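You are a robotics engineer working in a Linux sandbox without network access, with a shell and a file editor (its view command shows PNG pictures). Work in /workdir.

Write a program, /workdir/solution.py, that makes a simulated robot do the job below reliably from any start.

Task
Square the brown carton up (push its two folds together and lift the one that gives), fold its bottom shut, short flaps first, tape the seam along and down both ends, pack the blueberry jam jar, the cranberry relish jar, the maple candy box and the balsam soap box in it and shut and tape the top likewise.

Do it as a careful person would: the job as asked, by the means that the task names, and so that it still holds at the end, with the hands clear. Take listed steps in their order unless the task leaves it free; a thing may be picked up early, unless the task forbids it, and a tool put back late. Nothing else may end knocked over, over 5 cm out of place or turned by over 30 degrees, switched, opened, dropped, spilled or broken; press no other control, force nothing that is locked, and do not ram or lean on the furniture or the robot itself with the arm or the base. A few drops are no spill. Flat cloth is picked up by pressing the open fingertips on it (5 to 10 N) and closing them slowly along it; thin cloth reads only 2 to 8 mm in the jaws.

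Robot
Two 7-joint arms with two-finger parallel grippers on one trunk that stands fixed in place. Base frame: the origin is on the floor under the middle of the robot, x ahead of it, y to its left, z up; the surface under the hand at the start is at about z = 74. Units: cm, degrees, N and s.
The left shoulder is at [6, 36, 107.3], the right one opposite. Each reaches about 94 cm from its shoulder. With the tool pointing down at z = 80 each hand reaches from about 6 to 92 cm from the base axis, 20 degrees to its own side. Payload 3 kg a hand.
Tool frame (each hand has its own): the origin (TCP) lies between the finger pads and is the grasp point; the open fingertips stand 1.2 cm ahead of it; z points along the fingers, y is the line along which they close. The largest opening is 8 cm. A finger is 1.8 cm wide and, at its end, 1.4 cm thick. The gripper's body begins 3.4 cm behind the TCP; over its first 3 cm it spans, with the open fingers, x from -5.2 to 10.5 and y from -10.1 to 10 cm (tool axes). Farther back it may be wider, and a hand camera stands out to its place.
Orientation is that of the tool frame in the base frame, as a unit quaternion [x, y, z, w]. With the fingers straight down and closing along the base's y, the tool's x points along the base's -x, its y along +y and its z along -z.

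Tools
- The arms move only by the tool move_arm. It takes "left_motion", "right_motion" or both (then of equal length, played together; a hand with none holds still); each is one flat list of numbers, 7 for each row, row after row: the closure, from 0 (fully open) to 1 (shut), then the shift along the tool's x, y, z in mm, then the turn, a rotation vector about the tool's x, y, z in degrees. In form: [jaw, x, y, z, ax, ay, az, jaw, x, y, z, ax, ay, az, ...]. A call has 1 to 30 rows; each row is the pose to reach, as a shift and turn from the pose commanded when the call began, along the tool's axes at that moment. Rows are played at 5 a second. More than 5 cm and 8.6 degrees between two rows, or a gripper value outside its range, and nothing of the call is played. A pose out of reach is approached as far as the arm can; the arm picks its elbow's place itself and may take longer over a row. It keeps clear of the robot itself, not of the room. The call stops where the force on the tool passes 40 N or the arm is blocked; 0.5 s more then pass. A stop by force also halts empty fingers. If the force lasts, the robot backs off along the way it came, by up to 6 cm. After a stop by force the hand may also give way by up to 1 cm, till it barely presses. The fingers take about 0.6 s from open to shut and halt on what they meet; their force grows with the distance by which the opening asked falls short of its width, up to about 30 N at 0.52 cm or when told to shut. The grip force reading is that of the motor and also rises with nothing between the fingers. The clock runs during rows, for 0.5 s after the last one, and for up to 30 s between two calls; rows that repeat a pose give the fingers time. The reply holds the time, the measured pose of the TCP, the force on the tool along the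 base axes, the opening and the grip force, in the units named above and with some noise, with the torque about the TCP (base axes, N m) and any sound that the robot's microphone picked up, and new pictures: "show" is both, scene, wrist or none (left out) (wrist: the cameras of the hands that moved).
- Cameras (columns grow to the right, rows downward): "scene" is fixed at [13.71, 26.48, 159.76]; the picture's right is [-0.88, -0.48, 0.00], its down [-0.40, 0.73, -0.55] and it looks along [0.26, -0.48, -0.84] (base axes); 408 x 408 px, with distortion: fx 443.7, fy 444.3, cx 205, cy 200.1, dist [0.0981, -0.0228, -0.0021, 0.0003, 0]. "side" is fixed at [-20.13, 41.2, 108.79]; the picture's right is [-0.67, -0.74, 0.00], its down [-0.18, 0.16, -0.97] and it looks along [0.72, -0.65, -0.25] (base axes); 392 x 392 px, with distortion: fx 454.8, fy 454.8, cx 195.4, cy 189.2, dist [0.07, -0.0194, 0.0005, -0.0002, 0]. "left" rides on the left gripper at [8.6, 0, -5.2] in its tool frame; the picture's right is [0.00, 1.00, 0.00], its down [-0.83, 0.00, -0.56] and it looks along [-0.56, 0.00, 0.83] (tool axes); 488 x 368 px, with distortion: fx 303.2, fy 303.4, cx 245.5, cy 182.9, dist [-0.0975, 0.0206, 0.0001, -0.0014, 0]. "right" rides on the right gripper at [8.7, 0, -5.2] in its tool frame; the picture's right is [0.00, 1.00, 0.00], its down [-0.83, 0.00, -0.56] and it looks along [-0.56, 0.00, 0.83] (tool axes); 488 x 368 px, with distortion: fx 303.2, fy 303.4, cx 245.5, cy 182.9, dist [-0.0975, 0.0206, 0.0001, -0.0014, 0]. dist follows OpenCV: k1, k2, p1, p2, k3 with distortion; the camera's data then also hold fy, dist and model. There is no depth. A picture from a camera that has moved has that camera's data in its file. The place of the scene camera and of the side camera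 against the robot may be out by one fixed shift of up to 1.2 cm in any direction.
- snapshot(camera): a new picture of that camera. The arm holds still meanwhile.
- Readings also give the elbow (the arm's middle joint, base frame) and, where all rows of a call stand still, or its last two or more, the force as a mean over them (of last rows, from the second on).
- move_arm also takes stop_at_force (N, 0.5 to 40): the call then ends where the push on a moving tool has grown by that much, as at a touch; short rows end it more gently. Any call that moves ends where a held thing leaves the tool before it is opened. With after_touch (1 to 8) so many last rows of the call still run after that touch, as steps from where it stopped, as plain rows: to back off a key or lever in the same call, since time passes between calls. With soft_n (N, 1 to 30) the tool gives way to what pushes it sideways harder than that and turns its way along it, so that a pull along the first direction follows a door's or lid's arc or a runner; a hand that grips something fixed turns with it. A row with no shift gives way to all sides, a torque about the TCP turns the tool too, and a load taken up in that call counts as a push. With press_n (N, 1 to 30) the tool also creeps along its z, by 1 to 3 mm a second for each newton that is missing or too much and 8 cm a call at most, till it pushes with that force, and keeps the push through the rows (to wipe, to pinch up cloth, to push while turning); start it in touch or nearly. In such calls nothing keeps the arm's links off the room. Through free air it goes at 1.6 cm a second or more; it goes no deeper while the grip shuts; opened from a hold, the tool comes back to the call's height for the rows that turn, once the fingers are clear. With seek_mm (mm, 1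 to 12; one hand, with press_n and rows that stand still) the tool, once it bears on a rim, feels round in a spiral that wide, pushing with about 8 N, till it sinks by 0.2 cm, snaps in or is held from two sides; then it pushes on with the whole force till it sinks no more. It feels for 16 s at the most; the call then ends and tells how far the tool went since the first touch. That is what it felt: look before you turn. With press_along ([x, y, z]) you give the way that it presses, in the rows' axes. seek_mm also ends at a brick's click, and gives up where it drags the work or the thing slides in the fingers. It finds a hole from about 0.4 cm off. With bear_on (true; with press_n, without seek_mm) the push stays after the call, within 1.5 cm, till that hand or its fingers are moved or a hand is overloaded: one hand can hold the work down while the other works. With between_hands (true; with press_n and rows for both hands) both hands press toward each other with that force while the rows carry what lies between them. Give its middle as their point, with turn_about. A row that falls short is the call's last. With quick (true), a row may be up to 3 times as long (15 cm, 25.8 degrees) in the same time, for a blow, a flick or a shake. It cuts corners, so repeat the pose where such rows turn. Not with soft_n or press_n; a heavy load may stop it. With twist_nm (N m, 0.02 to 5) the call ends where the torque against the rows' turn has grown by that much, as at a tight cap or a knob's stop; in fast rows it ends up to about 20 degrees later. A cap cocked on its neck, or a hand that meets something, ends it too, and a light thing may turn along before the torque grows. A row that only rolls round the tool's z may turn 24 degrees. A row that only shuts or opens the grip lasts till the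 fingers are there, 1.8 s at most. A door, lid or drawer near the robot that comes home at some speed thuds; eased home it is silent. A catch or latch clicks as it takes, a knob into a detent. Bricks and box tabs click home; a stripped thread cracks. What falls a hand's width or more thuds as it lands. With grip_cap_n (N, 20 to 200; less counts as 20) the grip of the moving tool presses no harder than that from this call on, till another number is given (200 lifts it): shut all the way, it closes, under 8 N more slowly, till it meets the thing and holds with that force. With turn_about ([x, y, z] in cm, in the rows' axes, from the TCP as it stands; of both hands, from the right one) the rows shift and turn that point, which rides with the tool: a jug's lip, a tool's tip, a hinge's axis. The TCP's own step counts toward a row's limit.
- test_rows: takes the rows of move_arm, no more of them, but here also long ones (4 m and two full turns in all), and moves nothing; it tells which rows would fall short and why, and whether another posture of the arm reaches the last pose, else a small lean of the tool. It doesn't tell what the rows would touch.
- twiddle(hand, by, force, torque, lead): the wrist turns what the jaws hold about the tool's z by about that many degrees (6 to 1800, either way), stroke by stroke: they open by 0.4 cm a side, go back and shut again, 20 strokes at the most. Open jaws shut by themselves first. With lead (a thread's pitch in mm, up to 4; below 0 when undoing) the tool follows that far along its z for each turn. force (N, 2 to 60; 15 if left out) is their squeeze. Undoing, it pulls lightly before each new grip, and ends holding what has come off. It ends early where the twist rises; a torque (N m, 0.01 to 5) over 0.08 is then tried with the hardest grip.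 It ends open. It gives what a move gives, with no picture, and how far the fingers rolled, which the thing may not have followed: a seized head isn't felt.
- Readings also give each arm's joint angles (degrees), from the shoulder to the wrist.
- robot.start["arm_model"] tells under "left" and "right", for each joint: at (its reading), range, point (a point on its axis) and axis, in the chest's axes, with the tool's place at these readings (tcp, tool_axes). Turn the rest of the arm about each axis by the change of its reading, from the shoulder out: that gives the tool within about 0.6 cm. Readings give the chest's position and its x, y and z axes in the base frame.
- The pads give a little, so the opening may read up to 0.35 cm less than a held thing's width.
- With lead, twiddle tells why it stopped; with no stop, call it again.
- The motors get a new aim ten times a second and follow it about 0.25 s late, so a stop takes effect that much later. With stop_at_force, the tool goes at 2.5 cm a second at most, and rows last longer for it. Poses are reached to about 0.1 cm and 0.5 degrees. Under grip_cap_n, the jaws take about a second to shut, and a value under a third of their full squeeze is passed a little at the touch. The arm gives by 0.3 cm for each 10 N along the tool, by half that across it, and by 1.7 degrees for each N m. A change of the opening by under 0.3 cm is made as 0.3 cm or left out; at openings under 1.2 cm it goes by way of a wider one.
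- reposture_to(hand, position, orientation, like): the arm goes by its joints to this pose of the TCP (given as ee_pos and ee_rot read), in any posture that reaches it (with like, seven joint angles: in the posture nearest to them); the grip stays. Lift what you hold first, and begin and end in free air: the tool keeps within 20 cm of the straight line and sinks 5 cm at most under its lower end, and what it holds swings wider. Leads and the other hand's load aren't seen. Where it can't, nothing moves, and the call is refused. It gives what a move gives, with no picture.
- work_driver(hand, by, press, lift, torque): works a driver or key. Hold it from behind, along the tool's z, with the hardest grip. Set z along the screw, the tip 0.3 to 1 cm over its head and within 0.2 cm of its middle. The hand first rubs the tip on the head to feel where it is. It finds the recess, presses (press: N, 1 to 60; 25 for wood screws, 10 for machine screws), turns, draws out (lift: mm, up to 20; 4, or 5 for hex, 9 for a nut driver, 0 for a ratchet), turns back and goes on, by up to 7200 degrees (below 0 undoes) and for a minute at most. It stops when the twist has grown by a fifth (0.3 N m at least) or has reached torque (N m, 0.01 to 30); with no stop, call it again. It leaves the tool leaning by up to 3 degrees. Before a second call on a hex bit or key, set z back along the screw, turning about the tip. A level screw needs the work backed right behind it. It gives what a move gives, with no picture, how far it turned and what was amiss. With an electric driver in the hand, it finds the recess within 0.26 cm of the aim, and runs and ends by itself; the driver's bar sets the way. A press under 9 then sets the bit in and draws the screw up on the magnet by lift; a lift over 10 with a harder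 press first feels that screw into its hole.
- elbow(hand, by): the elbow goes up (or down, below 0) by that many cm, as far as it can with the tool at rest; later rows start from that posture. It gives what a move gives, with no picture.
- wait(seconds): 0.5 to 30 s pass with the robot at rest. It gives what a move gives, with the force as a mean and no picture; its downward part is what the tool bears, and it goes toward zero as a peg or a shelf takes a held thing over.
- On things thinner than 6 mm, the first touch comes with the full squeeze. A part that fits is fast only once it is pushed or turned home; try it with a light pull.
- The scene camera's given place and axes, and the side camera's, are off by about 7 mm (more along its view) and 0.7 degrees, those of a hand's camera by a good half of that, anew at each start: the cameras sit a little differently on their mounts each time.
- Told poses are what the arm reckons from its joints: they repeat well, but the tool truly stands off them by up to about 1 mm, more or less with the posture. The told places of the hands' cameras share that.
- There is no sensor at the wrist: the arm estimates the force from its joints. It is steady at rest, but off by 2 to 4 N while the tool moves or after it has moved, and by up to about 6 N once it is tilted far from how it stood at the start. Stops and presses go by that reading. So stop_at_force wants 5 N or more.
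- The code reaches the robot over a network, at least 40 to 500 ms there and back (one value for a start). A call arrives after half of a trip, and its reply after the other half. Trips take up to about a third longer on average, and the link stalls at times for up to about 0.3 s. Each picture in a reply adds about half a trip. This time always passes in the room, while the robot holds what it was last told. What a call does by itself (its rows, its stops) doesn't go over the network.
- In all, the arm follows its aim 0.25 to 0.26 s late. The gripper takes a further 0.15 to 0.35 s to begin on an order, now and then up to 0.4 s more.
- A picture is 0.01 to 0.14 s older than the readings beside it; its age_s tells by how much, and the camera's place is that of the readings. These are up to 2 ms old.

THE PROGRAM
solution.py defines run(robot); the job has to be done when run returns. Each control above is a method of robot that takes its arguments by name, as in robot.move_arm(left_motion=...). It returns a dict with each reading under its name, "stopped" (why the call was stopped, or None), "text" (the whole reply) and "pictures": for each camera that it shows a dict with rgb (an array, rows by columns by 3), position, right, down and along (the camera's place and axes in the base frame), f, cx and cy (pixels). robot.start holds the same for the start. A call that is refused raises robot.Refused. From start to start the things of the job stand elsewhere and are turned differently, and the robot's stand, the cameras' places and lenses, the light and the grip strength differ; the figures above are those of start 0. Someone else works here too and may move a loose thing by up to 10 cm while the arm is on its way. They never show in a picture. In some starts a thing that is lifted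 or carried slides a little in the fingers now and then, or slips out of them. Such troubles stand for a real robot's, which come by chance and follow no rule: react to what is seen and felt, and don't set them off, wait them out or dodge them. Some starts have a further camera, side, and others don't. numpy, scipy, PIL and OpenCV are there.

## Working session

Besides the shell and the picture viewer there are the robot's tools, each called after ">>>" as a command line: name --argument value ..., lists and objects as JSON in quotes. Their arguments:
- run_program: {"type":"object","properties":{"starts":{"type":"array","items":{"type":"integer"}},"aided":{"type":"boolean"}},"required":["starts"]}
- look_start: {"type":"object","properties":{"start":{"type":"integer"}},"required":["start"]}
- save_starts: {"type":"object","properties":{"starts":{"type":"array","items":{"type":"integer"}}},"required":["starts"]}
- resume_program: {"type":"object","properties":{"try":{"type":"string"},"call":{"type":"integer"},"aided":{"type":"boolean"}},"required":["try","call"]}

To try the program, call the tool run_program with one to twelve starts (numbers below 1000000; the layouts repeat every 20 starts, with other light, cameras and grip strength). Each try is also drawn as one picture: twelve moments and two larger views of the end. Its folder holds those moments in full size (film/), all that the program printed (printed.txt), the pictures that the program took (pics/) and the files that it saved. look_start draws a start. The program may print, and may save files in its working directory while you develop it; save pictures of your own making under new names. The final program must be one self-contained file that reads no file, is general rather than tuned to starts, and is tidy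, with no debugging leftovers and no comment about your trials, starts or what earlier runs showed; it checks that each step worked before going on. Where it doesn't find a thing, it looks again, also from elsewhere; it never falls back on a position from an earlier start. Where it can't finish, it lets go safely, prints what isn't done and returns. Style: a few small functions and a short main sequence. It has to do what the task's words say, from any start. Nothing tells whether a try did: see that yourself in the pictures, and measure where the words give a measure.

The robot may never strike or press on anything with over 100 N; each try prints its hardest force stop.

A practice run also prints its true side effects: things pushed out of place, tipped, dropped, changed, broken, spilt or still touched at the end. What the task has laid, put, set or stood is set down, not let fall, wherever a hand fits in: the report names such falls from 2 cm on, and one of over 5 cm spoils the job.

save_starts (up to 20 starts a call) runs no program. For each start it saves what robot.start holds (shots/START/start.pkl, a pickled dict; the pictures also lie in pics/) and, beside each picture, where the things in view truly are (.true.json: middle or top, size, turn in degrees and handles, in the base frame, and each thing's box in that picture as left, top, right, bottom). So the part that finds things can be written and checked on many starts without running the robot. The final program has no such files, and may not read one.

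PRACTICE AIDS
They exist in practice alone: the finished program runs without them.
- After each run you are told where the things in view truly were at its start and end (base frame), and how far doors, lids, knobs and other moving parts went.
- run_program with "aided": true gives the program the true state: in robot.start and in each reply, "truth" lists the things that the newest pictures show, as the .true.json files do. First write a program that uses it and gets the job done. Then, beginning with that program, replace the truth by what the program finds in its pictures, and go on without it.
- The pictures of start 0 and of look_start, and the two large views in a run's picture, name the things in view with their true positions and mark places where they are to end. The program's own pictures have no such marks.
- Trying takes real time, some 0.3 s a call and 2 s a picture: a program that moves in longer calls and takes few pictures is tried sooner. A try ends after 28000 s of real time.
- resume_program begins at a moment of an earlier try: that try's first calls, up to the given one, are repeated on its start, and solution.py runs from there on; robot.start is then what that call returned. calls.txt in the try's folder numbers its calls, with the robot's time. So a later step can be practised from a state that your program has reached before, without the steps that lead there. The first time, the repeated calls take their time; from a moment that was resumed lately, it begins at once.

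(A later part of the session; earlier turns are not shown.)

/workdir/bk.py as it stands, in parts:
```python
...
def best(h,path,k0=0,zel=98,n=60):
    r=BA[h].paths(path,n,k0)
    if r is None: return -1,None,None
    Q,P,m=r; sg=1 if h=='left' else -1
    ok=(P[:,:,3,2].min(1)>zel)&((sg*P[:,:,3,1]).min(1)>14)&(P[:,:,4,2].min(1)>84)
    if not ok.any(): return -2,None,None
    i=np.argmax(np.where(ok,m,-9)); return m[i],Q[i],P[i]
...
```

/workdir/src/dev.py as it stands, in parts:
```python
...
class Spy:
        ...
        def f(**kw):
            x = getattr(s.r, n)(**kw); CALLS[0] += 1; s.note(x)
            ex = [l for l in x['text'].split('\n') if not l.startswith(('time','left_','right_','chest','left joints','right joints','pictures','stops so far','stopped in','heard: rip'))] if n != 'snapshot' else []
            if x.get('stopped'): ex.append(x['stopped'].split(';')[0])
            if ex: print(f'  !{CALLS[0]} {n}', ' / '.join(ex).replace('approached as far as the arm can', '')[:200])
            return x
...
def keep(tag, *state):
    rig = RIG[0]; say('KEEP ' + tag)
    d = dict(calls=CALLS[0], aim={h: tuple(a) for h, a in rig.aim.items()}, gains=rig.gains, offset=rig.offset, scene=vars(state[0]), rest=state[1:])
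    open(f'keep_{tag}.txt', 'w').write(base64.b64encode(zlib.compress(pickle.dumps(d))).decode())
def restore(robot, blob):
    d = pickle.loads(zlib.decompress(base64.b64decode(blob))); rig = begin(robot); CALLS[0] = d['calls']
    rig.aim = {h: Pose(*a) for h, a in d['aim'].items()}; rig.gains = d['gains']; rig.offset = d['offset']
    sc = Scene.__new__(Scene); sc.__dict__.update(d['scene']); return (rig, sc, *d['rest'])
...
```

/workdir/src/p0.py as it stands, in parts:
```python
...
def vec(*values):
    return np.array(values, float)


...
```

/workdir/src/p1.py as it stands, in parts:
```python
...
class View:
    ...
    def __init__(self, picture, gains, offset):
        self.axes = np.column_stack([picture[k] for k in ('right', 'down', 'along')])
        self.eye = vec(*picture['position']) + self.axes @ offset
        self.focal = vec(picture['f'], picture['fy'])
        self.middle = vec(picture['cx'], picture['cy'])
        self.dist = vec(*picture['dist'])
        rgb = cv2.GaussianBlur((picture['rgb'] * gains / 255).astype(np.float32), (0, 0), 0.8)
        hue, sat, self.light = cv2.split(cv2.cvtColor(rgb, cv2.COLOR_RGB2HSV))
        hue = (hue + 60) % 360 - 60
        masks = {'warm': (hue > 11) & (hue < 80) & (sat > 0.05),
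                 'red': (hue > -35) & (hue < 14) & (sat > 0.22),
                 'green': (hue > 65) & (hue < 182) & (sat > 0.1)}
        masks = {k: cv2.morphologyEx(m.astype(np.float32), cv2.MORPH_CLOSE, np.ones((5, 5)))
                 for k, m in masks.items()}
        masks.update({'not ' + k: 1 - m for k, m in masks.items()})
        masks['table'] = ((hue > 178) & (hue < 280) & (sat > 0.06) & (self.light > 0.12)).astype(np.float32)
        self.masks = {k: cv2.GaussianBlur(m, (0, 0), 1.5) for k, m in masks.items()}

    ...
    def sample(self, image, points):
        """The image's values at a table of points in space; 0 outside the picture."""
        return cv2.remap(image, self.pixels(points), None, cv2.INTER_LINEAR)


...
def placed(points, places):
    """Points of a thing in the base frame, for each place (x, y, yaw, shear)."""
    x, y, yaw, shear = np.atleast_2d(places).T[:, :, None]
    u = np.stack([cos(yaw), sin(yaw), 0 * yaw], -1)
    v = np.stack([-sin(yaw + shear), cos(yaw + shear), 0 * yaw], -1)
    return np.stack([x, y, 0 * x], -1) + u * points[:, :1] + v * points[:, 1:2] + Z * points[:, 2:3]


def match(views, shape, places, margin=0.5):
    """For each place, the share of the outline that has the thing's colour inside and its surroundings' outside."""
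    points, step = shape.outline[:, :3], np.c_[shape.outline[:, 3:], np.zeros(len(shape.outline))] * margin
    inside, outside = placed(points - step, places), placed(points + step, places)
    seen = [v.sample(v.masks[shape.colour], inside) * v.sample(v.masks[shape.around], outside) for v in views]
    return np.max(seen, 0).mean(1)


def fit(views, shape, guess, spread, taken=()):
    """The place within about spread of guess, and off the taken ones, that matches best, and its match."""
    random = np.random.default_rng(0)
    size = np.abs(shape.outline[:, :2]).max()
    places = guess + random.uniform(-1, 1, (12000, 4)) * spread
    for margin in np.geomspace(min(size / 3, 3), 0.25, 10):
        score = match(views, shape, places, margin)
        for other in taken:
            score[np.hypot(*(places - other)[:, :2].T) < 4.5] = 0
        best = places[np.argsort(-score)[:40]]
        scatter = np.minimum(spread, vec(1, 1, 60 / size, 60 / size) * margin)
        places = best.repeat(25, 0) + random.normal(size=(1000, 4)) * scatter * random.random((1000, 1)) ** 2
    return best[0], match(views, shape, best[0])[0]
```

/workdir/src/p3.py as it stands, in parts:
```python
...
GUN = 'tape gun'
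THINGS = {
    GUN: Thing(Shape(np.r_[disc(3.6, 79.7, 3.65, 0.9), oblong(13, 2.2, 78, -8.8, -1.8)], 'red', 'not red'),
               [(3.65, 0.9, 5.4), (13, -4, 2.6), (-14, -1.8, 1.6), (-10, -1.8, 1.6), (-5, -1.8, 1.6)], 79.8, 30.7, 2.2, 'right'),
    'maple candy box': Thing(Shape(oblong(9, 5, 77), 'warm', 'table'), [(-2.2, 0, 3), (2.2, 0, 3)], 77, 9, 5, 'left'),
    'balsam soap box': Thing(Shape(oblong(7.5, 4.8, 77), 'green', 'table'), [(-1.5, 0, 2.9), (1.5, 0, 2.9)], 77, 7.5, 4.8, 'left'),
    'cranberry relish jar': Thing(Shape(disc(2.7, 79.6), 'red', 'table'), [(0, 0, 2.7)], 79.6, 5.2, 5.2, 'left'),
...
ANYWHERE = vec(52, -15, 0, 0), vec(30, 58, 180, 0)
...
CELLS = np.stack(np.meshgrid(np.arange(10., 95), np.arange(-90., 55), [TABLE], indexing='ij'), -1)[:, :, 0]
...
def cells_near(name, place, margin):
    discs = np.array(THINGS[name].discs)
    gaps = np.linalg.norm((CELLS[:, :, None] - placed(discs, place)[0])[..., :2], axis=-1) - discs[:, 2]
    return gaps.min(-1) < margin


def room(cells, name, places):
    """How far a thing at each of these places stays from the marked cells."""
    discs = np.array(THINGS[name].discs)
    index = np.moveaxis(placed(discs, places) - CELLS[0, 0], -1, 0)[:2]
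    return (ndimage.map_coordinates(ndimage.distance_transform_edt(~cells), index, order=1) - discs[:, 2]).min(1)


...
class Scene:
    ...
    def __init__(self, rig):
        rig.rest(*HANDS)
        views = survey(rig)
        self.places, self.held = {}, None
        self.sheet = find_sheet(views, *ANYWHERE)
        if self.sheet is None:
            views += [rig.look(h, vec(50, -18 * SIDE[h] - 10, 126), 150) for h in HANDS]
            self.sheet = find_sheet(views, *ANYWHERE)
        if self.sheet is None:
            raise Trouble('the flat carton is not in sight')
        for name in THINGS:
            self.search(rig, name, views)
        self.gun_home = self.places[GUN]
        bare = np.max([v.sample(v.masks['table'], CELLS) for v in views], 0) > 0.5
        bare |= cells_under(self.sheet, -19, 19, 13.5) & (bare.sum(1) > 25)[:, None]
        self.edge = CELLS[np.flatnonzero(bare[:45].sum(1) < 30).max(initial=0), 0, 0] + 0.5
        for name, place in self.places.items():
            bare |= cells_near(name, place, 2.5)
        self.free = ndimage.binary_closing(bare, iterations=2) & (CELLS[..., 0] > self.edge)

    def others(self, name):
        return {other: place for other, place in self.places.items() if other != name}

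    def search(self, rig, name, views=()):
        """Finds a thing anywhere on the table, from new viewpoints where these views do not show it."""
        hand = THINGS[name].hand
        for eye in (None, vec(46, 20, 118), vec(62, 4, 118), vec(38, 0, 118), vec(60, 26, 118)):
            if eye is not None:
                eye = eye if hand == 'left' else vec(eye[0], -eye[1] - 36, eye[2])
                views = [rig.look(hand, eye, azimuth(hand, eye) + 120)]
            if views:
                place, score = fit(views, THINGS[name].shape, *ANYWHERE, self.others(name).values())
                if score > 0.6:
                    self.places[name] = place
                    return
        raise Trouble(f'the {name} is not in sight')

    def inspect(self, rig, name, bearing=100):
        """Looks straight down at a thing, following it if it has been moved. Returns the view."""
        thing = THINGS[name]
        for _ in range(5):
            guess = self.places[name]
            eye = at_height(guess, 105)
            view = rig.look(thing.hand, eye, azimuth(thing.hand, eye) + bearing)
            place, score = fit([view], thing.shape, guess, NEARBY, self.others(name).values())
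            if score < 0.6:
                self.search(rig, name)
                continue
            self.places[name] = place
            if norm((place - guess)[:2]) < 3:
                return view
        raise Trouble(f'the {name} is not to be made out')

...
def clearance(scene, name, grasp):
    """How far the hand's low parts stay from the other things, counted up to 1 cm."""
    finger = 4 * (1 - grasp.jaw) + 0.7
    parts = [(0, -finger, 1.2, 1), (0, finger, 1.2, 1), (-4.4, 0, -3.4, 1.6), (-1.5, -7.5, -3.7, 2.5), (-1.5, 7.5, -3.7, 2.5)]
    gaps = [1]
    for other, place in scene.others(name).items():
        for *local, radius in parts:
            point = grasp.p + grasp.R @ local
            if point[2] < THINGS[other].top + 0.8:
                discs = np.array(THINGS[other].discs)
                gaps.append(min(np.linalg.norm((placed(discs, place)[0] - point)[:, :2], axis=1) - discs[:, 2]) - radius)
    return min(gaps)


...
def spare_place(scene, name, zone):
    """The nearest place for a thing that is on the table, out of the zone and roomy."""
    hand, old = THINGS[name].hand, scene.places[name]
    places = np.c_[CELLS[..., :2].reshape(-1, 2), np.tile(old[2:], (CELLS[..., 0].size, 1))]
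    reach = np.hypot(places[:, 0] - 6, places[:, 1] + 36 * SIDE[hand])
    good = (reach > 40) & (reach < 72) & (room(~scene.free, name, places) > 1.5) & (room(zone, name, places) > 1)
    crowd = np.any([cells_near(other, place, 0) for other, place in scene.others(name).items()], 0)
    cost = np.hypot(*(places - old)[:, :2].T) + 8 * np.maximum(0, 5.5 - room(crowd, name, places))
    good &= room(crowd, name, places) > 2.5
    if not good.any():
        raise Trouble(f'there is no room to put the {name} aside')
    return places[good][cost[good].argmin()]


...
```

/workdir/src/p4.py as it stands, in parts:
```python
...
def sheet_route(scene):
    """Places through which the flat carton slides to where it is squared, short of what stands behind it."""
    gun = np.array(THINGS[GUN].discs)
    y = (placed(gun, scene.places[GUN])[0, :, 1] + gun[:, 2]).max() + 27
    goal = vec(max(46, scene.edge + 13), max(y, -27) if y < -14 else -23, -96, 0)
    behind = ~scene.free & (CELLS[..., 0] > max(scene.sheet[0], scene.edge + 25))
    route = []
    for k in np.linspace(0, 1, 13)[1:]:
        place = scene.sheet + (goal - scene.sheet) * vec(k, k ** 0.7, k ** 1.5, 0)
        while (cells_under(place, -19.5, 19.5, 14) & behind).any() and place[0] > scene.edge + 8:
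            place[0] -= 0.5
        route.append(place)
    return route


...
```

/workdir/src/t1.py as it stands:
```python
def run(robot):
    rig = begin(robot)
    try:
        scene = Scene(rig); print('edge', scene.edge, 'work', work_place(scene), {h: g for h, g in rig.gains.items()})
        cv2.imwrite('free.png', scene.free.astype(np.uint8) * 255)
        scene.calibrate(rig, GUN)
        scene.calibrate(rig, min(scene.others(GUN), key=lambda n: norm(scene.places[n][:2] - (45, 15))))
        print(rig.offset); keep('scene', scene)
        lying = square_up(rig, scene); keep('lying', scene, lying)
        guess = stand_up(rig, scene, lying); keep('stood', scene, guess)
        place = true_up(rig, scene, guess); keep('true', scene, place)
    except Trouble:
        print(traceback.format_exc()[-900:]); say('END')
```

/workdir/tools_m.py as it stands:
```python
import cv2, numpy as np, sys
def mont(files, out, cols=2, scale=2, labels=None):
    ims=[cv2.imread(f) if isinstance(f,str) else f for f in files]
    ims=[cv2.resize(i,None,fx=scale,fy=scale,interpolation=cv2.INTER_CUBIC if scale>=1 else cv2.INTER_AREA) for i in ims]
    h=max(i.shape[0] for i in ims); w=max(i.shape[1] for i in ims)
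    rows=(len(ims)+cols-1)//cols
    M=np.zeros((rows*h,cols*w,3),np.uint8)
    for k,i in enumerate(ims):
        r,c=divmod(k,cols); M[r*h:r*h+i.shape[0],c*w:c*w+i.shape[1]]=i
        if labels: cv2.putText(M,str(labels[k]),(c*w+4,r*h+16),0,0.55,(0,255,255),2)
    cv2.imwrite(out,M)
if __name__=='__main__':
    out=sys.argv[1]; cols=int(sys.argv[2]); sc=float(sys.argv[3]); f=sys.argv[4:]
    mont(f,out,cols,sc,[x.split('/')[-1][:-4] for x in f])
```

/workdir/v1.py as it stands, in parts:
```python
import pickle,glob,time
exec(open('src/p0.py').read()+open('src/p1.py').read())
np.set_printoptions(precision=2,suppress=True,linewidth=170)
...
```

View /workdir/tmp/a.png

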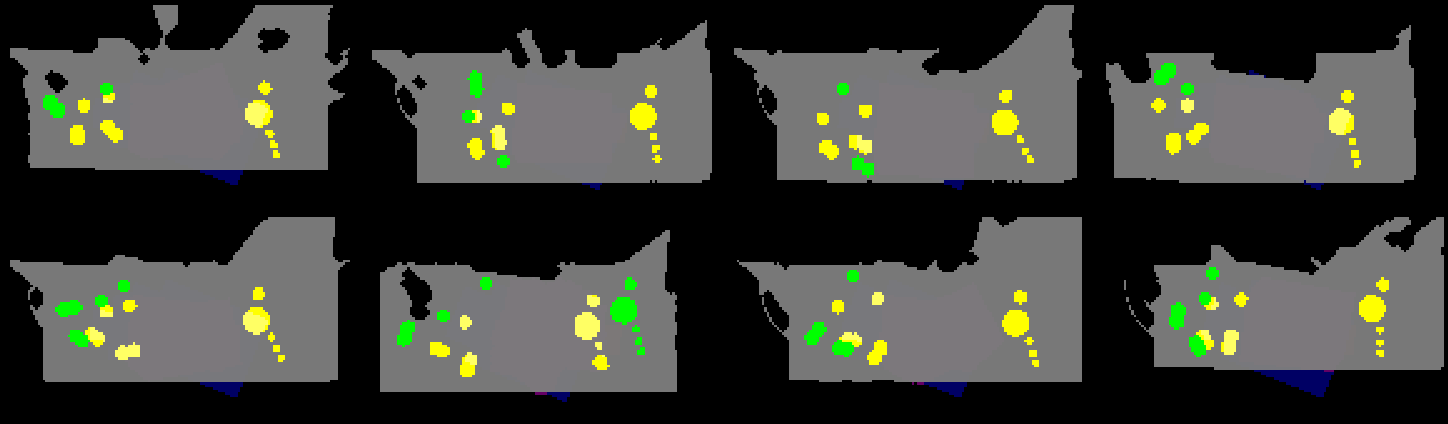

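```bash
cd /workdir; python3 - <<'E'
import re
def sub(f,a,b,n=1):
    s=open(f).read(); assert a in s,(f,a); open(f,'w').write(s.replace(a,b) if n==0 else s.replace(a,b,n))
sub('src/p1.py',"""        self.masks = {k: cv2.G""","""        rows, columns = np.indices(hue.shape)
        fingers = (rows - self.middle[1] > 0.2 * self.focal[1]) & (abs(columns - self.middle[0]) > 0.3 * self.focal[0])
        masks['bare'] = masks['table'] * ~fingers
        self.masks = {k: cv2.G""")
sub('src/p1.py','''def fit(views, shape, guess, spread, taken=()):
    """The place within about spread of guess, and off the taken ones, that matches best, and its match."""''','''def fit(views, shape, guess, spread, taken=(), slack=0.5):
    """The place within about spread of guess, and off the taken points, that matches best, and its match."""''')
sub('src/p1.py',"min(size / 3, 3), 0.25, 10)","min(size / 2, 3), slack / 2, 10)")
sub('src/p1.py',"""        for other in taken:
            score[np.hypot(*(places - other)[:, :2].T) < 4.5] = 0""","""        for point in taken:
            score[np.hypot(*(places[:, :2] - point[:2]).T) < 4.5] = 0""")
sub('src/p1.py',"match(views, shape, best[0])[0]","match(views, shape, best[0], slack)[0]")
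sub('src/p3.py',"v.sample(v.masks['table'], CELLS)","v.sample(v.masks['bare'], CELLS)")
sub('src/p3.py',"*ANYWHERE, self.others(name).values())","*ANYWHERE, self.taken(name), slack=1.2)")
sub('src/p3.py',"NEARBY, self.others(name).values())","NEARBY, self.taken(name))")
sub('src/p3.py',"    def search(self","""    def taken(self, name):
        return [point for other, place in self.others(name).items() for point in placed(THINGS[other].discs, place)[0]]

    def search(self""")
sub('src/p3.py',"""    good = (reach > 40) & (reach < 72) & (room(~scene.free, name, places) > 1.5) & (room(zone, name, places) > 1)
    crowd = np.any([cells_near(other, place, 0) for other, place in scene.others(name).items()], 0)
    cost = np.hypot(*(places - old)[:, :2].T) + 8 * np.maximum(0, 5.5 - room(crowd, name, places))
    good &= room(crowd, name, places) > 2.5
""","""    crowd = np.any([cells_near(other, place, 0) for other, place in scene.others(name).items()], 0)
    to_border, to_others = room(~scene.free, name, places), room(crowd, name, places)
    good = (reach > 40) & (reach < 72) & (to_border > 1.5) & (to_others > 2.5) & (room(zone, name, places) > 1)
    cost = np.hypot(*(places - old)[:, :2].T) + 8 * np.maximum(0, 5.5 - to_others) + 4 * np.maximum(0, 5 - to_border)
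""")
s=open('src/p3.py').read()
s=s.replace("    discs = np.array(THINGS[name].discs)\n","    discs = THINGS[name].discs\n").replace("np.array(THINGS[other].discs)","THINGS[other].discs")
s=re.sub(r"(\[\((?:3.65|-2.2|-1.5|0), 0(?:\.9)?, [0-9.]+\)[^\]]*\]), (79|77)",r"vec(*\1), \2",s)
s=re.sub(r"vec\(\*\[([^\]]*)\]\)",r"vec(\1)",s)
open('src/p3.py','w').write(s)
sub('src/p4.py',"np.array(THINGS[GUN].discs)","THINGS[GUN].discs")
E
grep -n "Thing(" -A1 src/p3.py | cut -c1-170; python3 v2.py; ./mk.sh src/p[0-4].py src/dev.py src/t1.py
cat > sub.py <<'E'
def sub(f,a,b,n=1):
    s=open('/workdir/src/'+f).read(); assert a in s,(f,a); open('/workdir/src/'+f,'w').write(s.replace(a,b) if n==0 else s.replace(a,b,n))
E
```

```text
8:    GUN: Thing(Shape(np.r_[disc(3.6, 79.7, 3.65, 0.9), oblong(13, 2.2, 78, -8.8, -1.8)], 'red', 'not red'),
9-               vec((3.65, 0.9, 5.4), (13, -4, 2.6), (-14, -1.8, 1.6), (-10, -1.8, 1.6), (-5, -1.8, 1.6)), 79.8, 30.7, 2.2, 'right'),
10:    'maple candy box': Thing(Shape(oblong(9, 5, 77), 'warm', 'table'), vec((-2.2, 0, 3), (2.2, 0, 3)), 77, 9, 5, 'left'),
11:    'balsam soap box': Thing(Shape(oblong(7.5, 4.8, 77), 'green', 'table'), vec((-1.5, 0, 2.9), (1.5, 0, 2.9)), 77, 7.5, 4.8, 'left'),
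12:    'cranberry relish jar': Thing(Shape(disc(2.7, 79.6), 'red', 'table'), vec((0, 0, 2.7)), 79.6, 5.2, 5.2, 'left'),
13:    'blueberry jam jar': Thing(Shape(disc(2.7, 79.6), 'warm', 'table'), vec((0, 0, 2.7)), 79.6, 5.2, 5.2, 'left'),
14-}
15 [1. 1. 1.] edge 26.5 [ 50.8 -22.1 -68.4] -69.0 [ 46.  -16.3 -96. ] [  44.  -26. -112.] ['blue', 'mapl'] [0.4 0.  0.5 0.7 0.6] 7
20 [1. 1. 1.] edge 21.5 [ 42.6 -26.5 -89.7] -90.0 [ 46.  -25.4 -96. ] [  42.5  -26.  -112. ] ['cran', 'mapl', 'blue'] [0.2 0.7 0.6 0.7 1.2] 6
23 [1. 1. 1.] edge 21.5 [ 36.6 -27.  -92.7] -93.0 [ 46.  -25.2 -96. ] [  42.5  -26.  -112. ] ['mapl', 'blue'] [0.1 0.2 0.2 0.2 0.1] 6
24 [1. 1. 1.] edge 21.5 [  39.2  -18.4 -100.1] -101.0 [ 46.  -15.2 -96. ] [  42.5  -25.2 -112. ] ['blue', 'mapl'] [0.1 0.6 0.8 0.8 0.7] 6
runs/044_start26 the cranberry relish jar is not in sight
28 [1. 1. 1.] edge 26.5 [ 43.3 -22.2 -79.6] -80.0 [ 46.  -15.5 -96. ] [  44.  -26. -112.] ['bals', 'cran', 'mapl', 'blue'] [0.5 0.8 0.8 0.8 0.9] 6
29 [1. 1. 1.] edge 22.5 [ 46.7 -11.8 -10.5] -11.0 [ 46. -23. -96.] [  42.5  -13.1 -112. ] ['tape', 'blue', 'mapl'] [0.7 0.6 0.6 0.9 0.4] 5
31 [0.9 1.  1. ] edge 26.5 [ 47.9 -11.6 -89.8] -90.0 [ 46. -23. -96.] [  44.   -20.7 -112. ] ['tape'] [0.3 0.6 0.8 0.6 0.6] 5
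33 [1. 1. 1.] edge 26.5 [ 45.8 -36.5 -62. ] -62.0 [ 46. -27. -96.] [  44.  -26. -112.] ['bals', 'blue', 'mapl'] [0.6 0.2 0.1 0.4 1.1] 5
39 [0.9 1.  1.1] edge 31.5 [  52.6  -33.3 -100.4] -100.0 [ 46. -27. -96.] [  44.  -26. -112.] ['bals', 'cran', 'mapl', 'blue'] [0.4 0.6 0.8 0.7 0.9] 6
```

>>> run_program --starts '[23,26,29,39]' --aided true

```text
start 23: the program ran to its end; ended at 207 s after 90 calls; force stops 0; side effects: none; picture: runs/045_start23/film.png
truly, at the start (base frame, cm): blueberry jam jar middle [50.2, -1.8, 76.8], turned -100.0 degrees; brown carton inside top [32.0, -19.0, 81.8], turned -93.0 degrees; cranberry relish jar middle [47.2, 15.4, 76.8], turned -37.0 degrees; maple candy box middle [37.0, 0.2, 75.5], turned 63.0 degrees; balsam soap box middle [34.6, 12.6, 75.5], turned -128.0 degrees; brown carton back top flap middle [45.6, -34.7, 75.1], turned to 0.0 degrees (shut 90.0, open 0.0); brown carton right top flap middle [45.0, -38.2, 74.4], turned to -0.0 degrees (shut 90.0, open 0.0); carton leaflet middle [74.0, -33.3, 87.3], turned -82.0 degrees; brown carton back wall middle [36.2, -34.2, 75.1], turned to 178.0 degrees (shut 90.0, open 0.0); brown carton right wall middle [36.0, -37.7, 74.4], turned to 2.0 degrees (shut 90.0, open 0.0); red tape gun middle [42.7, -59.9, 76.9], turned 25.0 degrees; brown carton front top flap middle [46.3, -19.7, 74.2], turned to 0.0 degrees (shut 90.0, open 0.0); brown carton left top flap middle [46.1, -16.2, 74.8], turned to 0.0 degrees (shut 90.0, open 0.0); brown carton back bottom flap middle [26.8, -33.7, 75.1], turned to 0.0 degrees (shut 90.0, open 0.0); brown carton right bottom flap middle [27.1, -37.3, 74.4], turned to -0.0 degrees (shut 90.0, open 0.0); brown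 carton left wall middle [37.1, -15.7, 74.8], turned to 2.0 degrees (shut 90.0, open 0.0)
truly, at the end (base frame, cm): brown carton middle [35.3, -23.1, 87.1], turned -112.0 degrees; blueberry jam jar middle [59.1, 7.1, 76.8], turned -100.0 degrees; brown carton inside top [42.4, -26.0, 92.1], turned -112.0 degrees; cranberry relish jar middle [47.2, 15.4, 76.8], turned -37.0 degrees; maple candy box middle [28.9, -1.0, 75.5], turned 63.0 degrees; balsam soap box middle [34.6, 12.6, 75.5], turned -128.0 degrees; brown carton back bottom flap middle [49.6, -28.9, 96.5], turned to 0.0 degrees (shut 90.0, open 0.0); brown carton front bottom flap middle [35.3, -23.1, 96.5], turned to 0.1 degrees (shut 90.0, open 0.0); brown carton left bottom flap middle [46.6, -15.6, 96.1], turned to 0.1 degrees (shut 90.0, open 0.0); brown carton right bottom flap middle [38.3, -36.4, 96.1], turned to 0.0 degrees (shut 90.0, open 0.0); brown carton back wall middle [49.6, -28.9, 87.1], turned to 90.0 degrees (shut 90.0, open 0.0); brown carton left wall middle [46.6, -15.6, 87.1], turned to 90.0 degrees (shut 90.0, open 0.0); brown carton right wall middle [38.3, -36.4, 87.1], turned to 90.0 degrees (shut 90.0, open 0.0); brown carton back top flap middle [49.6, -28.8, 77.8], turned to 0.5 degrees (shut 90.0, open 0.0)
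truly, parts that move: brown carton back top flap turns from 90 (shut) to 0 (open) degrees: 0 at the start, 0 to 0.5 on the way, 0.5 at the end; brown carton right top flap turns from 90 (shut) to 0 (open) degrees: -0 at the start, -0.1 to -0 on the way, -0.1 at the end; brown carton back wall turns from 90 (shut) to 0 (open) degrees: 178 at the start, 45 to 178 on the way, 90 at the end; brown carton right wall turns from 90 (shut) to 0 (open) degrees: 2 at the start, 2 to 135 on the way, 90 at the end; brown carton front top flap turns from 90 (shut) to 0 (open) degrees: 0 at the start, 0 to 0.3 on the way, 0.2 at the end; brown carton left top flap turns from 90 (shut) to 0 (open) degrees: 0 at the start, 0 to 0 on the way, 0 at the end; brown carton back bottom flap turns from 90 (shut) to 0 (open) degrees: 0 at the start, 0 to 0 on the way, 0 at the end; brown carton right bottom flap turns from 90 (shut) to 0 (open) degrees: -0 at the start, -0 to 0.2 on the way, 0 at the end
edge 21.5 work [  42.5  -26.  -112.     0. ] {'left': array([1.  , 1.  , 1.01]), 'right': array([0.99, 1.  , 1.01])}
{'left': array([-0.1 , -0.06,  0.  ]), 'right': array([0.21, 0.14, 0.  ])}
#17 KEEP scene t=28 | l [43.7 13.  95.9] F[ 1.  0. -3.] o8.0 [28, -10, 11, 151, -52, 40, -67] | r [ 38.6 -61.8  95.8] F[-2. -1.  1.] o8.0 [-17, -16, -30, 156, 45, 36, 71]
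#24 took maple candy box [  37.03    0.15 -117.35    0.  ] ([37.0, 0.2], 63.0) o 4.9
#36 took blueberry jam jar [50.21 -1.85 15.81  0.  ] ([50.2, -1.7], -100.0) o 5.01
#45 sheet [ 37.11 -19.45] -92.5 0.8 ([37.0, -19.2], -93.0)
#53 sheet [ 46.5  -17.81] -95.8 0.88 ([46.4, -17.6], -96.0)
#67 locate [ 46.29 -19.14 -96.03   0.  ] 0.76 bawa=95 lewa=85 riwa=85 ([46.4, -17.9, 74.2], -96.0, 0) ([41.4, -17.4, 81.8], -96.0)
#67 KEEP lying t=154 | l [ 46.  22. 110.] F[-1.  0. -0.] o6.7 [21, -23, -1, 138, -1, 64, 20] | r [ 50.7 -19.7 116.5] F[-1.  0.  0.] o8.0 [19, 6, -5, 96, 13, 110, 22]
#78 KEEP stood t=181 | l [ 46.  22. 110.] F[-1.  0.  1.] o2.4 [21, -23, -1, 138, 0, 65, 20] | r [ 46. -56. 110.] F[-0. -0. -0.] o8.0 [0, -20, -24, 134, -9, 65, -19]
#80 locate [ 44.65 -18.83 -85.69 -10.18] 0.93 bawa=100 lewa=80 riwa=80 ([36.9, -18.0, 87.1], -86.0, 90) ([44.6, -17.4, 92.1], -86.0)
#90 locate [  42.52  -26.1  -112.04    0.27] 0.93 bawa=90 lewa=90 riwa=90 ([35.3, -23.1, 87.1], -112.0, 90) ([42.4, -26.0, 92.1], -112.0)
#90 KEEP true t=207 | l [ 46.  22. 110.] F[-0.  1.  0.] o3.6 [21, -23, -2, 138, -1, 64, 20] | r [ 46.4 -27.  121.7] F[-2. -0.  2.] o8.0 [9, -5, -3, 102, 12, 115, 23]

start 26: the program ran to its end; ended at 141 s after 64 calls; force stops 0; side effects: none; picture: runs/045_start26/film.png
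truly, at the start (base frame, cm): brown carton middle [61.3, -20.5, 74.2], turned -106.0 degrees; blueberry jam jar middle [73.5, 4.1, 76.8], turned 84.0 degrees; brown carton inside top [56.5, -19.1, 81.8], turned -106.0 degrees; cranberry relish jar middle [73.7, 14.0, 76.8], turned -109.0 degrees; maple candy box middle [60.0, 3.6, 75.5], turned 170.0 degrees; balsam soap box middle [55.7, 18.1, 75.5], turned 60.0 degrees; brown carton back bottom flap middle [48.2, -32.3, 75.1], turned to 0.0 degrees (shut 90.0, open 0.0); brown carton back wall middle [57.3, -34.9, 75.1], turned to 178.0 degrees (shut 90.0, open 0.0); brown carton front bottom flap middle [52.3, -17.9, 74.2], turned to 0.0 degrees (shut 90.0, open 0.0); brown carton left bottom flap middle [53.6, -14.6, 74.8], turned to 0.0 degrees (shut 90.0, open 0.0); brown carton left wall middle [62.3, -17.1, 74.8], turned to 2.0 degrees (shut 90.0, open 0.0); brown carton back top flap middle [66.3, -37.4, 75.1], turned to 0.0 degrees (shut 90.0, open 0.0); brown carton front top flap middle [70.4, -23.0, 74.2], turned to 0.0 degrees (shut 90.0, open 0.0); brown carton left top flap middle [70.9, -19.5, 74.8], turned to 0.0 degrees (shut 90.0, open 0.0); red tape gun middle [65.5, -55.4, 76.9], turned 10.0 degrees
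truly, at the end (base frame, cm): brown carton middle [47.4, -14.6, 87.1], turned -89.0 degrees; blueberry jam jar middle [73.5, 4.1, 76.8], turned 84.0 degrees; brown carton inside top [55.1, -14.5, 92.1], turned -89.0 degrees; cranberry relish jar middle [73.7, 14.0, 76.8], turned -109.0 degrees; maple candy box middle [67.9, 25.1, 75.5], turned 170.0 degrees; balsam soap box middle [55.7, 18.1, 75.5], turned 60.0 degrees; brown carton left bottom flap middle [54.9, -4.1, 96.1], turned to -0.9 degrees (shut 90.0, open 0.0); brown carton back bottom flap middle [62.7, -16.2, 96.5], turned to 0.0 degrees (shut 90.0, open 0.0); brown carton left wall middle [54.9, -4.2, 87.1], turned to 83.1 degrees (shut 90.0, open 0.0); brown carton front bottom flap middle [47.4, -14.6, 96.5], turned to 0.1 degrees (shut 90.0, open 0.0); brown carton back wall middle [62.7, -16.2, 87.1], turned to 96.9 degrees (shut 90.0, open 0.0); brown carton right bottom flap middle [55.2, -26.6, 96.1], turned to 0.0 degrees (shut 90.0, open 0.0); brown carton left top flap middle [54.9, -4.2, 78.2], turned to 0.0 degrees (shut 90.0, open 0.0); brown carton right wall middle [55.3, -26.6, 87.1], turned to 83.1 degrees (shut 90.0, open 0.0); brown carton back top flap middle [62.7, -16.2, 77.8], turned to 0.5 degrees (shut 90.0, open 0.0); brown carton front top flap middle [47.5, -14.6, 77.8], turned to 0.3 degrees (shut 90.0, open 0.0)
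truly, parts that move: brown carton back bottom flap turns from 90 (shut) to 0 (open) degrees: 0 at the start, 0 to 0 on the way, 0 at the end; brown carton back wall turns from 90 (shut) to 0 (open) degrees: 178 at the start, 45 to 178 on the way, 96.9 at the end; brown carton front bottom flap turns from 90 (shut) to 0 (open) degrees: 0 at the start, 0 to 0.1 on the way, 0.1 at the end; brown carton left bottom flap turns from 90 (shut) to 0 (open) degrees: 0 at the start, -1.2 to 0 on the way, -0.9 at the end; brown carton left wall turns from 90 (shut) to 0 (open) degrees: 2 at the start, 2 to 135 on the way, 83.1 at the end; brown carton back top flap turns from 90 (shut) to 0 (open) degrees: 0 at the start, 0 to 0.5 on the way, 0.5 at the end; brown carton front top flap turns from 90 (shut) to 0 (open) degrees: 0 at the start, 0 to 0.3 on the way, 0.3 at the end; brown carton left top flap turns from 90 (shut) to 0 (open) degrees: 0 at the start, 0 to 0 on the way, 0 at the end
edge 41.5 work [ 50.5  -30.78 -90.     0.  ] {'left': array([0.97, 1.  , 1.04]), 'right': array([0.97, 1.  , 1.05])}
{'left': array([-0.04, -0.06,  0.  ]), 'right': array([-0.26,  0.38,  0.  ])}
#17 KEEP scene t=23 | l [52.5 15.3 95.9] F[0. 0. 1.] o8.0 [22, 1, 8, 139, -53, 41, -68] | r [ 62.5 -57.8  95.9] F[1. 0. 1.] o8.0 [-3, 16, -25, 120, 57, 48, 70]
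#24 took maple candy box [ 60.     3.65 -10.2    0.  ] ([60.0, 3.7], 170.0) o 4.89
#33 sheet [ 61.73 -20.03] -105.4 0.53 ([61.3, -20.5], -106.0)
#41 sheet [ 55.4  -14.82] -95.8 0.51 ([55.1, -14.6], -96.0)
#55 locate [ 55.24 -15.97 -96.38   0.  ] 0.64 bawa=95 lewa=85 riwa=85 ([54.9, -15.0, 74.2], -96.0, 0) ([49.9, -14.5, 81.8], -96.0)
#55 KEEP lying t=119 | l [ 46.  22. 110.] F[-0. -1. -1.] o6.9 [21, -23, -1, 138, 0, 65, 20] | r [ 59.6 -16.8 116.5] F[1. 0. 2.] o8.0 [27, 26, -17, 68, 19, 119, 22]
  !64 move_arm left hand out of reach, : row 2 (row 2: the arm is stretched; short by 2.2 cm and 0.0 degrees)
Traceback (most recent call last):
  File "solution.py", line 802, in run
    guess = stand_up(rig, scene, lying); keep('stood', scene, guess)
  File "solution.py", line 714, in stand_up
    rig.go('left', rig.here('left', -rig.aim['left'].R[:, 2] * 6))
    ~~~~~~^^^^^^^^^^^^^^^^^^^^^^^^^^^^^^^^^^^^^^^^^^^^^^^^^^^^^^^^
  File "solution.py", line 269, in go
    self.move({hand: way}, **options)
    ~~~~~~~~~^^^^^^^^^^^^^^^^^^^^^^^^
  File "solution.py", line 266, in move
    raise Trouble(problem)
<run_path>.Trouble: left hand out of reach, approached as far as the arm can: row 2 (row 2: the arm is stretched; short by 2.2 cm and 0.0 degrees)

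#64 END t=141 | l [ 61.   -5.1 102.3] F[ 0.  0. -1.] o2.4 [23, 62, 29, 29, -9, 117, -145] | r [ 46. -56. 110.] F[ 1. -0.  0.] o8.0 [0, -20, -24, 134, -9, 65, -19]

start 29: the program ran to its end; ended at 113 s after 58 calls; force stops 0; side effects: none; picture: runs/045_start29/film.png
truly, at the start (base frame, cm): brown carton middle [38.8, -10.1, 74.2], turned -11.0 degrees; blueberry jam jar middle [50.5, 13.7, 76.8], turned -41.0 degrees; brown carton inside top [37.9, -15.0, 81.8], turned -11.0 degrees; cranberry relish jar middle [53.7, 30.1, 76.8], turned 58.0 degrees; maple candy box middle [32.8, 12.5, 75.5], turned 161.0 degrees; balsam soap box middle [39.4, 24.3, 75.5], turned -111.0 degrees; brown carton back bottom flap middle [51.7, -22.2, 75.1], turned to 0.0 degrees (shut 90.0, open 0.0); red tape gun middle [45.2, -37.3, 76.9], turned 14.0 degrees; brown carton back wall middle [53.5, -13.0, 75.1], turned to 178.0 degrees (shut 90.0, open 0.0); carton leaflet middle [77.7, -10.6, 87.3], turned -97.0 degrees; brown carton right top flap middle [58.7, -4.9, 74.4], turned to -0.0 degrees (shut 90.0, open 0.0); brown carton back top flap middle [55.4, -3.8, 75.1], turned to 0.0 degrees (shut 90.0, open 0.0); brown carton front bottom flap middle [37.0, -19.3, 74.2], turned to 0.0 degrees (shut 90.0, open 0.0); brown carton left bottom flap middle [33.6, -18.2, 74.8], turned to 0.0 degrees (shut 90.0, open 0.0); brown carton left wall middle [35.4, -9.4, 74.8], turned to 2.0 degrees (shut 90.0, open 0.0); brown carton front top flap middle [40.7, -0.9, 74.2], turned to 0.0 degrees (shut 90.0, open 0.0)
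truly, at the end (base frame, cm): brown carton middle [38.8, -10.1, 74.2], turned -11.0 degrees; blueberry jam jar middle [60.0, 19.9, 76.8], turned -41.0 degrees; brown carton inside top [37.9, -15.0, 81.8], turned -11.0 degrees; cranberry relish jar middle [53.7, 30.1, 76.8], turned 58.0 degrees; maple candy box middle [46.0, 39.0, 75.5], turned 161.0 degrees; balsam soap box middle [39.4, 24.3, 75.5], turned -111.0 degrees; brown carton back wall middle [53.5, -13.0, 75.1], turned to 178.0 degrees (shut 90.0, open 0.0); brown carton back top flap middle [55.4, -3.8, 75.1], turned to 0.0 degrees (shut 90.0, open 0.0); brown carton right top flap middle [58.7, -4.9, 74.4], turned to -0.0 degrees (shut 90.0, open 0.0); carton leaflet middle [77.7, -10.6, 87.3], turned -97.0 degrees; brown carton left top flap middle [37.1, -0.6, 74.8], turned to 0.0 degrees (shut 90.0, open 0.0); brown carton front top flap middle [40.7, -0.9, 74.2], turned to 0.0 degrees (shut 90.0, open 0.0); brown carton back bottom flap middle [51.7, -22.2, 75.1], turned to 0.0 degrees (shut 90.0, open 0.0); brown carton left wall middle [35.4, -9.4, 74.8], turned to 2.0 degrees (shut 90.0, open 0.0); brown carton front bottom flap middle [37.0, -19.3, 74.2], turned to 0.0 degrees (shut 90.0, open 0.0); brown carton left bottom flap middle [33.6, -18.2, 74.8], turned to 0.0 degrees (shut 90.0, open 0.0)
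truly, parts that move: brown carton back bottom flap turns from 90 (shut) to 0 (open) degrees: 0 at the start, 0 to 0 on the way, 0 at the end; brown carton back wall turns from 90 (shut) to 0 (open) degrees: 178 at the start, 178 to 178 on the way, 178 at the end; brown carton right top flap turns from 90 (shut) to 0 (open) degrees: -0 at the start, -0 to -0 on the way, -0 at the end; brown carton back top flap turns from 90 (shut) to 0 (open) degrees: 0 at the start, 0 to 0 on the way, 0 at the end; brown carton front bottom flap turns from 90 (shut) to 0 (open) degrees: 0 at the start, 0 to 0 on the way, 0 at the end; brown carton left bottom flap turns from 90 (shut) to 0 (open) degrees: 0 at the start, 0 to 0 on the way, 0 at the end; brown carton left wall turns from 90 (shut) to 0 (open) degrees: 2 at the start, 2 to 2 on the way, 2 at the end; brown carton front top flap turns from 90 (shut) to 0 (open) degrees: 0 at the start, 0 to 0 on the way, 0 at the end
edge 22.5 work [  42.5   -13.22 -112.      0.  ] {'left': array([0.99, 1.  , 0.99]), 'right': array([0.97, 1.  , 1.01])}
{'left': array([0.18, 0.01, 0.  ]), 'right': array([-0.07, -0.55,  0.  ])}
#17 KEEP scene t=27 | l [46.8 11.2 95.8] F[ 0. -0.  2.] o8.0 [27, -4, 11, 144, -53, 40, -67] | r [ 43.4 -41.2  95.8] F[ 1.  2. -1.] o8.0 [-1, -21, -16, 162, 46, 38, 68]
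#24 took tape gun [ 45.15 -37.15  14.7    0.  ] ([45.1, -37.3], 15.0) o 2.21
#36 took blueberry jam jar [ 50.6   13.68 -31.18   0.  ] ([50.5, 13.7], -41.0) o 4.99
  !39 move_arm stopped in row 4 (left hand): the force on the tool changed by as much as was asked
#48 took maple candy box [ 32.87  12.55 -18.44   0.  ] ([32.9, 12.6], 161.0) o 4.87
#57 sheet [ 38.87 -10.07] -11.0 0.88 ([38.8, -10.1], -11.0)
  !58 move_arm left hand out of reach, : row 6 (row 6: the arm would meet the other arm; short by 0.7 cm and 0.0 degrees)
Traceback (most recent call last):
  File "solution.py", line 801, in run
    lying = square_up(rig, scene); keep('lying', scene, lying)
  File "solution.py", line 678, in square_up
    bring_sheet(rig, scene)
    ~~~~~~~~~~~^^^^^^^^^^^^
  File "solution.py", line 618, in bring_sheet
    rig.both(lambda h: [drag_pose(scene.sheet, h, 14), drag_pose(scene.sheet, h, 1.5)])
    ~~~~~~~~^^^^^^^^^^^^^^^^^^^^^^^^^^^^^^^^^^^^^^^^^^^^^^^^^^^^^^^^^^^^^^^^^^^^^^^^^^^
  File "solution.py", line 273, in both
    self.move({h: way(h) for h in HANDS}, **options)
    ~~~~~~~~~^^^^^^^^^^^^^^^^^^^^^^^^^^^^^^^^^^^^^^^
  File "solution.py", line 266, in move
    raise Trouble(problem)
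<run_path>.Trouble: left hand out of reach, approached as far as the arm can: row 6 (row 6: the arm would meet the other arm; short by 0.7 cm and 0.0 degrees)

#58 END t=113 | l [ 42.3   6.6 100.4] F[0. 1. 1.] o6.7 [28, -9, 10, 139, 2, 50, 32] | r [56.5 -9.9 99.1] F[ 0. -0. -1.] o7.3 [87, 47, -78, 103, 48, 90, 0]

start 39: the program ran to its end; ended at 265 s after 114 calls; force stops 0; side effects: none; picture: runs/045_start39/film.png
truly, at the start (base frame, cm): brown carton middle [54.5, -25.4, 74.2], turned -100.0 degrees; blueberry jam jar middle [60.2, -6.7, 76.8], turned 143.0 degrees; brown carton inside top [49.6, -24.6, 81.8], turned -100.0 degrees; cranberry relish jar middle [58.0, 5.2, 76.8], turned 168.0 degrees; maple candy box middle [42.6, -2.1, 75.5], turned 170.0 degrees; balsam soap box middle [43.2, 7.8, 75.5], turned -155.0 degrees; brown carton back wall middle [51.9, -40.2, 75.1], turned to 178.0 degrees (shut 90.0, open 0.0); brown carton back bottom flap middle [42.7, -38.6, 75.1], turned to 0.0 degrees (shut 90.0, open 0.0); brown carton right wall middle [51.3, -43.7, 74.4], turned to 2.0 degrees (shut 90.0, open 0.0); brown carton right bottom flap middle [42.4, -42.1, 74.4], turned to -0.0 degrees (shut 90.0, open 0.0); brown carton back top flap middle [61.1, -41.8, 75.1], turned to 0.0 degrees (shut 90.0, open 0.0); brown carton right top flap middle [60.1, -45.2, 74.4], turned to -0.0 degrees (shut 90.0, open 0.0); red tape gun middle [52.5, -60.6, 76.9], turned 2.0 degrees; brown carton front bottom flap middle [45.3, -23.8, 74.2], turned to 0.0 degrees (shut 90.0, open 0.0); brown carton left bottom flap middle [46.3, -20.4, 74.8], turned to 0.0 degrees (shut 90.0, open 0.0); brown carton left wall middle [55.1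, -22.0, 74.8], turned to 2.0 degrees (shut 90.0, open 0.0)
truly, at the end (base frame, cm): brown carton middle [36.8, -23.1, 87.1], turned -112.0 degrees; blueberry jam jar middle [69.9, 4.0, 76.8], turned 143.0 degrees; brown carton inside top [44.0, -26.0, 92.1], turned -112.0 degrees; cranberry relish jar middle [59.9, 7.0, 76.8], turned 167.0 degrees; maple candy box middle [56.1, 18.1, 75.5], turned 169.0 degrees; balsam soap box middle [43.0, 11.1, 75.5], turned -155.0 degrees; brown carton back bottom flap middle [51.1, -28.9, 96.5], turned to 0.0 degrees (shut 90.0, open 0.0); brown carton front bottom flap middle [36.8, -23.1, 96.5], turned to 0.1 degrees (shut 90.0, open 0.0); brown carton left bottom flap middle [48.1, -15.7, 96.1], turned to 0.8 degrees (shut 90.0, open 0.0); brown carton right bottom flap middle [39.8, -36.3, 96.1], turned to 0.4 degrees (shut 90.0, open 0.0); brown carton back wall middle [51.1, -28.9, 87.1], turned to 90.1 degrees (shut 90.0, open 0.0); brown carton left wall middle [48.2, -15.6, 87.1], turned to 89.9 degrees (shut 90.0, open 0.0); brown carton right wall middle [39.8, -36.4, 87.1], turned to 89.9 degrees (shut 90.0, open 0.0); brown carton back top flap middle [51.1, -28.9, 77.8], turned to 0.5 degrees (shut 90.0, open 0.0)
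truly, parts that move: brown carton back wall turns from 90 (shut) to 0 (open) degrees: 178 at the start, 45 to 178 on the way, 90.1 at the end; brown carton back bottom flap turns from 90 (shut) to 0 (open) degrees: 0 at the start, 0 to 0 on the way, 0 at the end; brown carton right wall turns from 90 (shut) to 0 (open) degrees: 2 at the start, 2 to 135 on the way, 89.9 at the end; brown carton right bottom flap turns from 90 (shut) to 0 (open) degrees: -0 at the start, -0 to 0.5 on the way, 0.4 at the end; brown carton back top flap turns from 90 (shut) to 0 (open) degrees: 0 at the start, 0 to 0.5 on the way, 0.5 at the end; brown carton right top flap turns from 90 (shut) to 0 (open) degrees: -0 at the start, -0 to -0 on the way, -0 at the end; brown carton front bottom flap turns from 90 (shut) to 0 (open) degrees: 0 at the start, 0 to 0.1 on the way, 0.1 at the end; brown carton left bottom flap turns from 90 (shut) to 0 (open) degrees: 0 at the start, -0.3 to 0.8 on the way, 0.8 at the end
edge 31.5 work [  44.  -26. -112.    0.] {'left': array([0.87, 1.  , 1.11]), 'right': array([0.96, 1.  , 1.06])}
{'left': array([ 0.63, -0.28,  0.  ]), 'right': array([0.42, 0.2 , 0.  ])}
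#17 KEEP scene t=30 | l [38.6  5.9 95.8] F[ 2.  3. -1.] o8.0 [35, -9, 14, 150, -52, 39, -67] | r [ 48.5 -62.7  95.8] F[ 1.  1. -2.] o8.0 [-8, 0, -30, 140, 53, 41, 68]
#24 took balsam soap box [  43.19    7.88 -155.2     0.  ] ([43.1, 8.0], -155.0) o 4.78
#36 took cranberry relish jar [ 58.04   5.2  -29.18   0.  ] ([57.9, 5.3], 168.0) o 4.98
#48 took maple candy box [ 42.63  -2.08 349.66   0.  ] ([42.7, -1.9], 169.0) o 4.88
#60 took blueberry jam jar [60.25 -6.67 50.53  0.  ] ([60.1, -6.6], 143.0) o 4.98
#69 sheet [ 54.05 -25.52] -100.0 0.76 ([54.5, -25.4], -100.0)
#77 sheet [ 47.37 -19.64] -95.1 0.76 ([47.6, -19.5], -96.0)
#91 locate [ 47.31 -21.13 -95.03   0.  ] 0.69 bawa=94 lewa=86 riwa=86 ([47.4, -20.1, 74.2], -96.0, 0) ([42.4, -19.6, 81.8], -96.0)
#91 KEEP lying t=210 | l [ 46.  22. 110.] F[ 3.  2. -0.] o6.8 [21, -23, -1, 138, 0, 65, 19] | r [ 51.7 -21.6 116.4] F[ 0. -0. -3.] o8.0 [35, 7, -25, 95, 14, 110, 21]
#102 KEEP stood t=238 | l [ 46.   22.1 110. ] F[ 2.  2. -2.] o2.4 [21, -23, -1, 138, 0, 65, 20] | r [ 46. -56. 110.] F[ 0.  1. -2.] o8.0 [0, -20, -24, 134, -9, 65, -19]
#104 locate [ 45.78 -20.81 -85.13  -8.77] 0.83 bawa=100 lewa=80 riwa=80 ([38.1, -20.2, 87.1], -85.0, 90) ([45.8, -19.5, 92.1], -85.0)
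#114 locate [  43.97  -26.11 -110.38   -1.41] 0.77 bawa=90 lewa=90 riwa=90 ([36.8, -23.1, 87.1], -112.0, 90) ([44.0, -26.0, 92.1], -112.0)
#114 KEEP true t=264 | l [ 46.  22. 110.] F[-1.  2. -2.] o3.6 [20, -23, -1, 138, 0, 65, 20] | r [ 48.2 -27.1 121.9] F[-1.  1. -3.] o8.0 [9, -2, -4, 98, 13, 116, 23]
```

```bash
cd /workdir; python3 tools_m.py tmp/a.png 3 1 runs/045_start39/pics/{091,104,114}_right.png runs/045_start23/pics/090_right.png runs/045_start26/pics/{041,055}_right.png; python3 -c "
import cv2,numpy as np,glob
a=cv2.imread('tmp/a.png'); f=np.hstack([cv2.resize(cv2.imread(p)[::-1,::-1],None,fx=2,fy=2,interpolation=0) for p in sorted(glob.glob('runs/045*/free.png'))])
b=np.zeros((f.shape[0],a.shape[1],3),np.uint8); b[:,:f.shape[1]]=f; cv2.imwrite('tmp/a.png',np.vstack([a,b]))"
```

```text
[ WARN:0@0.013] global loadsave.cpp:275 findDecoder imread_('runs/045_start39/pics/091_right.png'): can't open/read file: check file path/integrity
[ WARN:0@0.013] global loadsave.cpp:275 findDecoder imread_('runs/045_start39/pics/104_right.png'): can't open/read file: check file path/integrity
[ WARN:0@0.013] global loadsave.cpp:275 findDecoder imread_('runs/045_start39/pics/114_right.png'): can't open/read file: check file path/integrity
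[ WARN:0@0.013] global loadsave.cpp:275 findDecoder imread_('runs/045_start23/pics/090_right.png'): can't open/read file: check file path/integrity
[ WARN:0@0.022] global loadsave.cpp:275 findDecoder imread_('runs/045_start26/pics/055_right.png'): can't open/read file: check file path/integrity
Traceback (most recent call last):
  File "/workdir/tools_m.py", line 14, in <module>
    mont(f,out,cols,sc,[x.split('/')[-1][:-4] for x in f])
    ~~~~^^^^^^^^^^^^^^^^^^^^^^^^^^^^^^^^^^^^^^^^^^^^^^^^^^
  File "/workdir/tools_m.py", line 4, in mont
    ims=[cv2.resize(i,None,fx=scale,fy=scale,interpolation=cv2.INTER_CUBIC if scale>=1 else cv2.INTER_AREA) for i in ims]
         ~~~~~~~~~~^^^^^^^^^^^^^^^^^^^^^^^^^^^^^^^^^^^^^^^^^^^^^^^^^^^^^^^^^^^^^^^^^^^^^^^^^^^^^^^^^^^^^^^^
cv2.error: OpenCV(4.12.0) /io/opencv/modules/imgproc/src/resize.cpp:4208: error: (-215:Assertion failed) !ssize.empty() in function 'resize'
```

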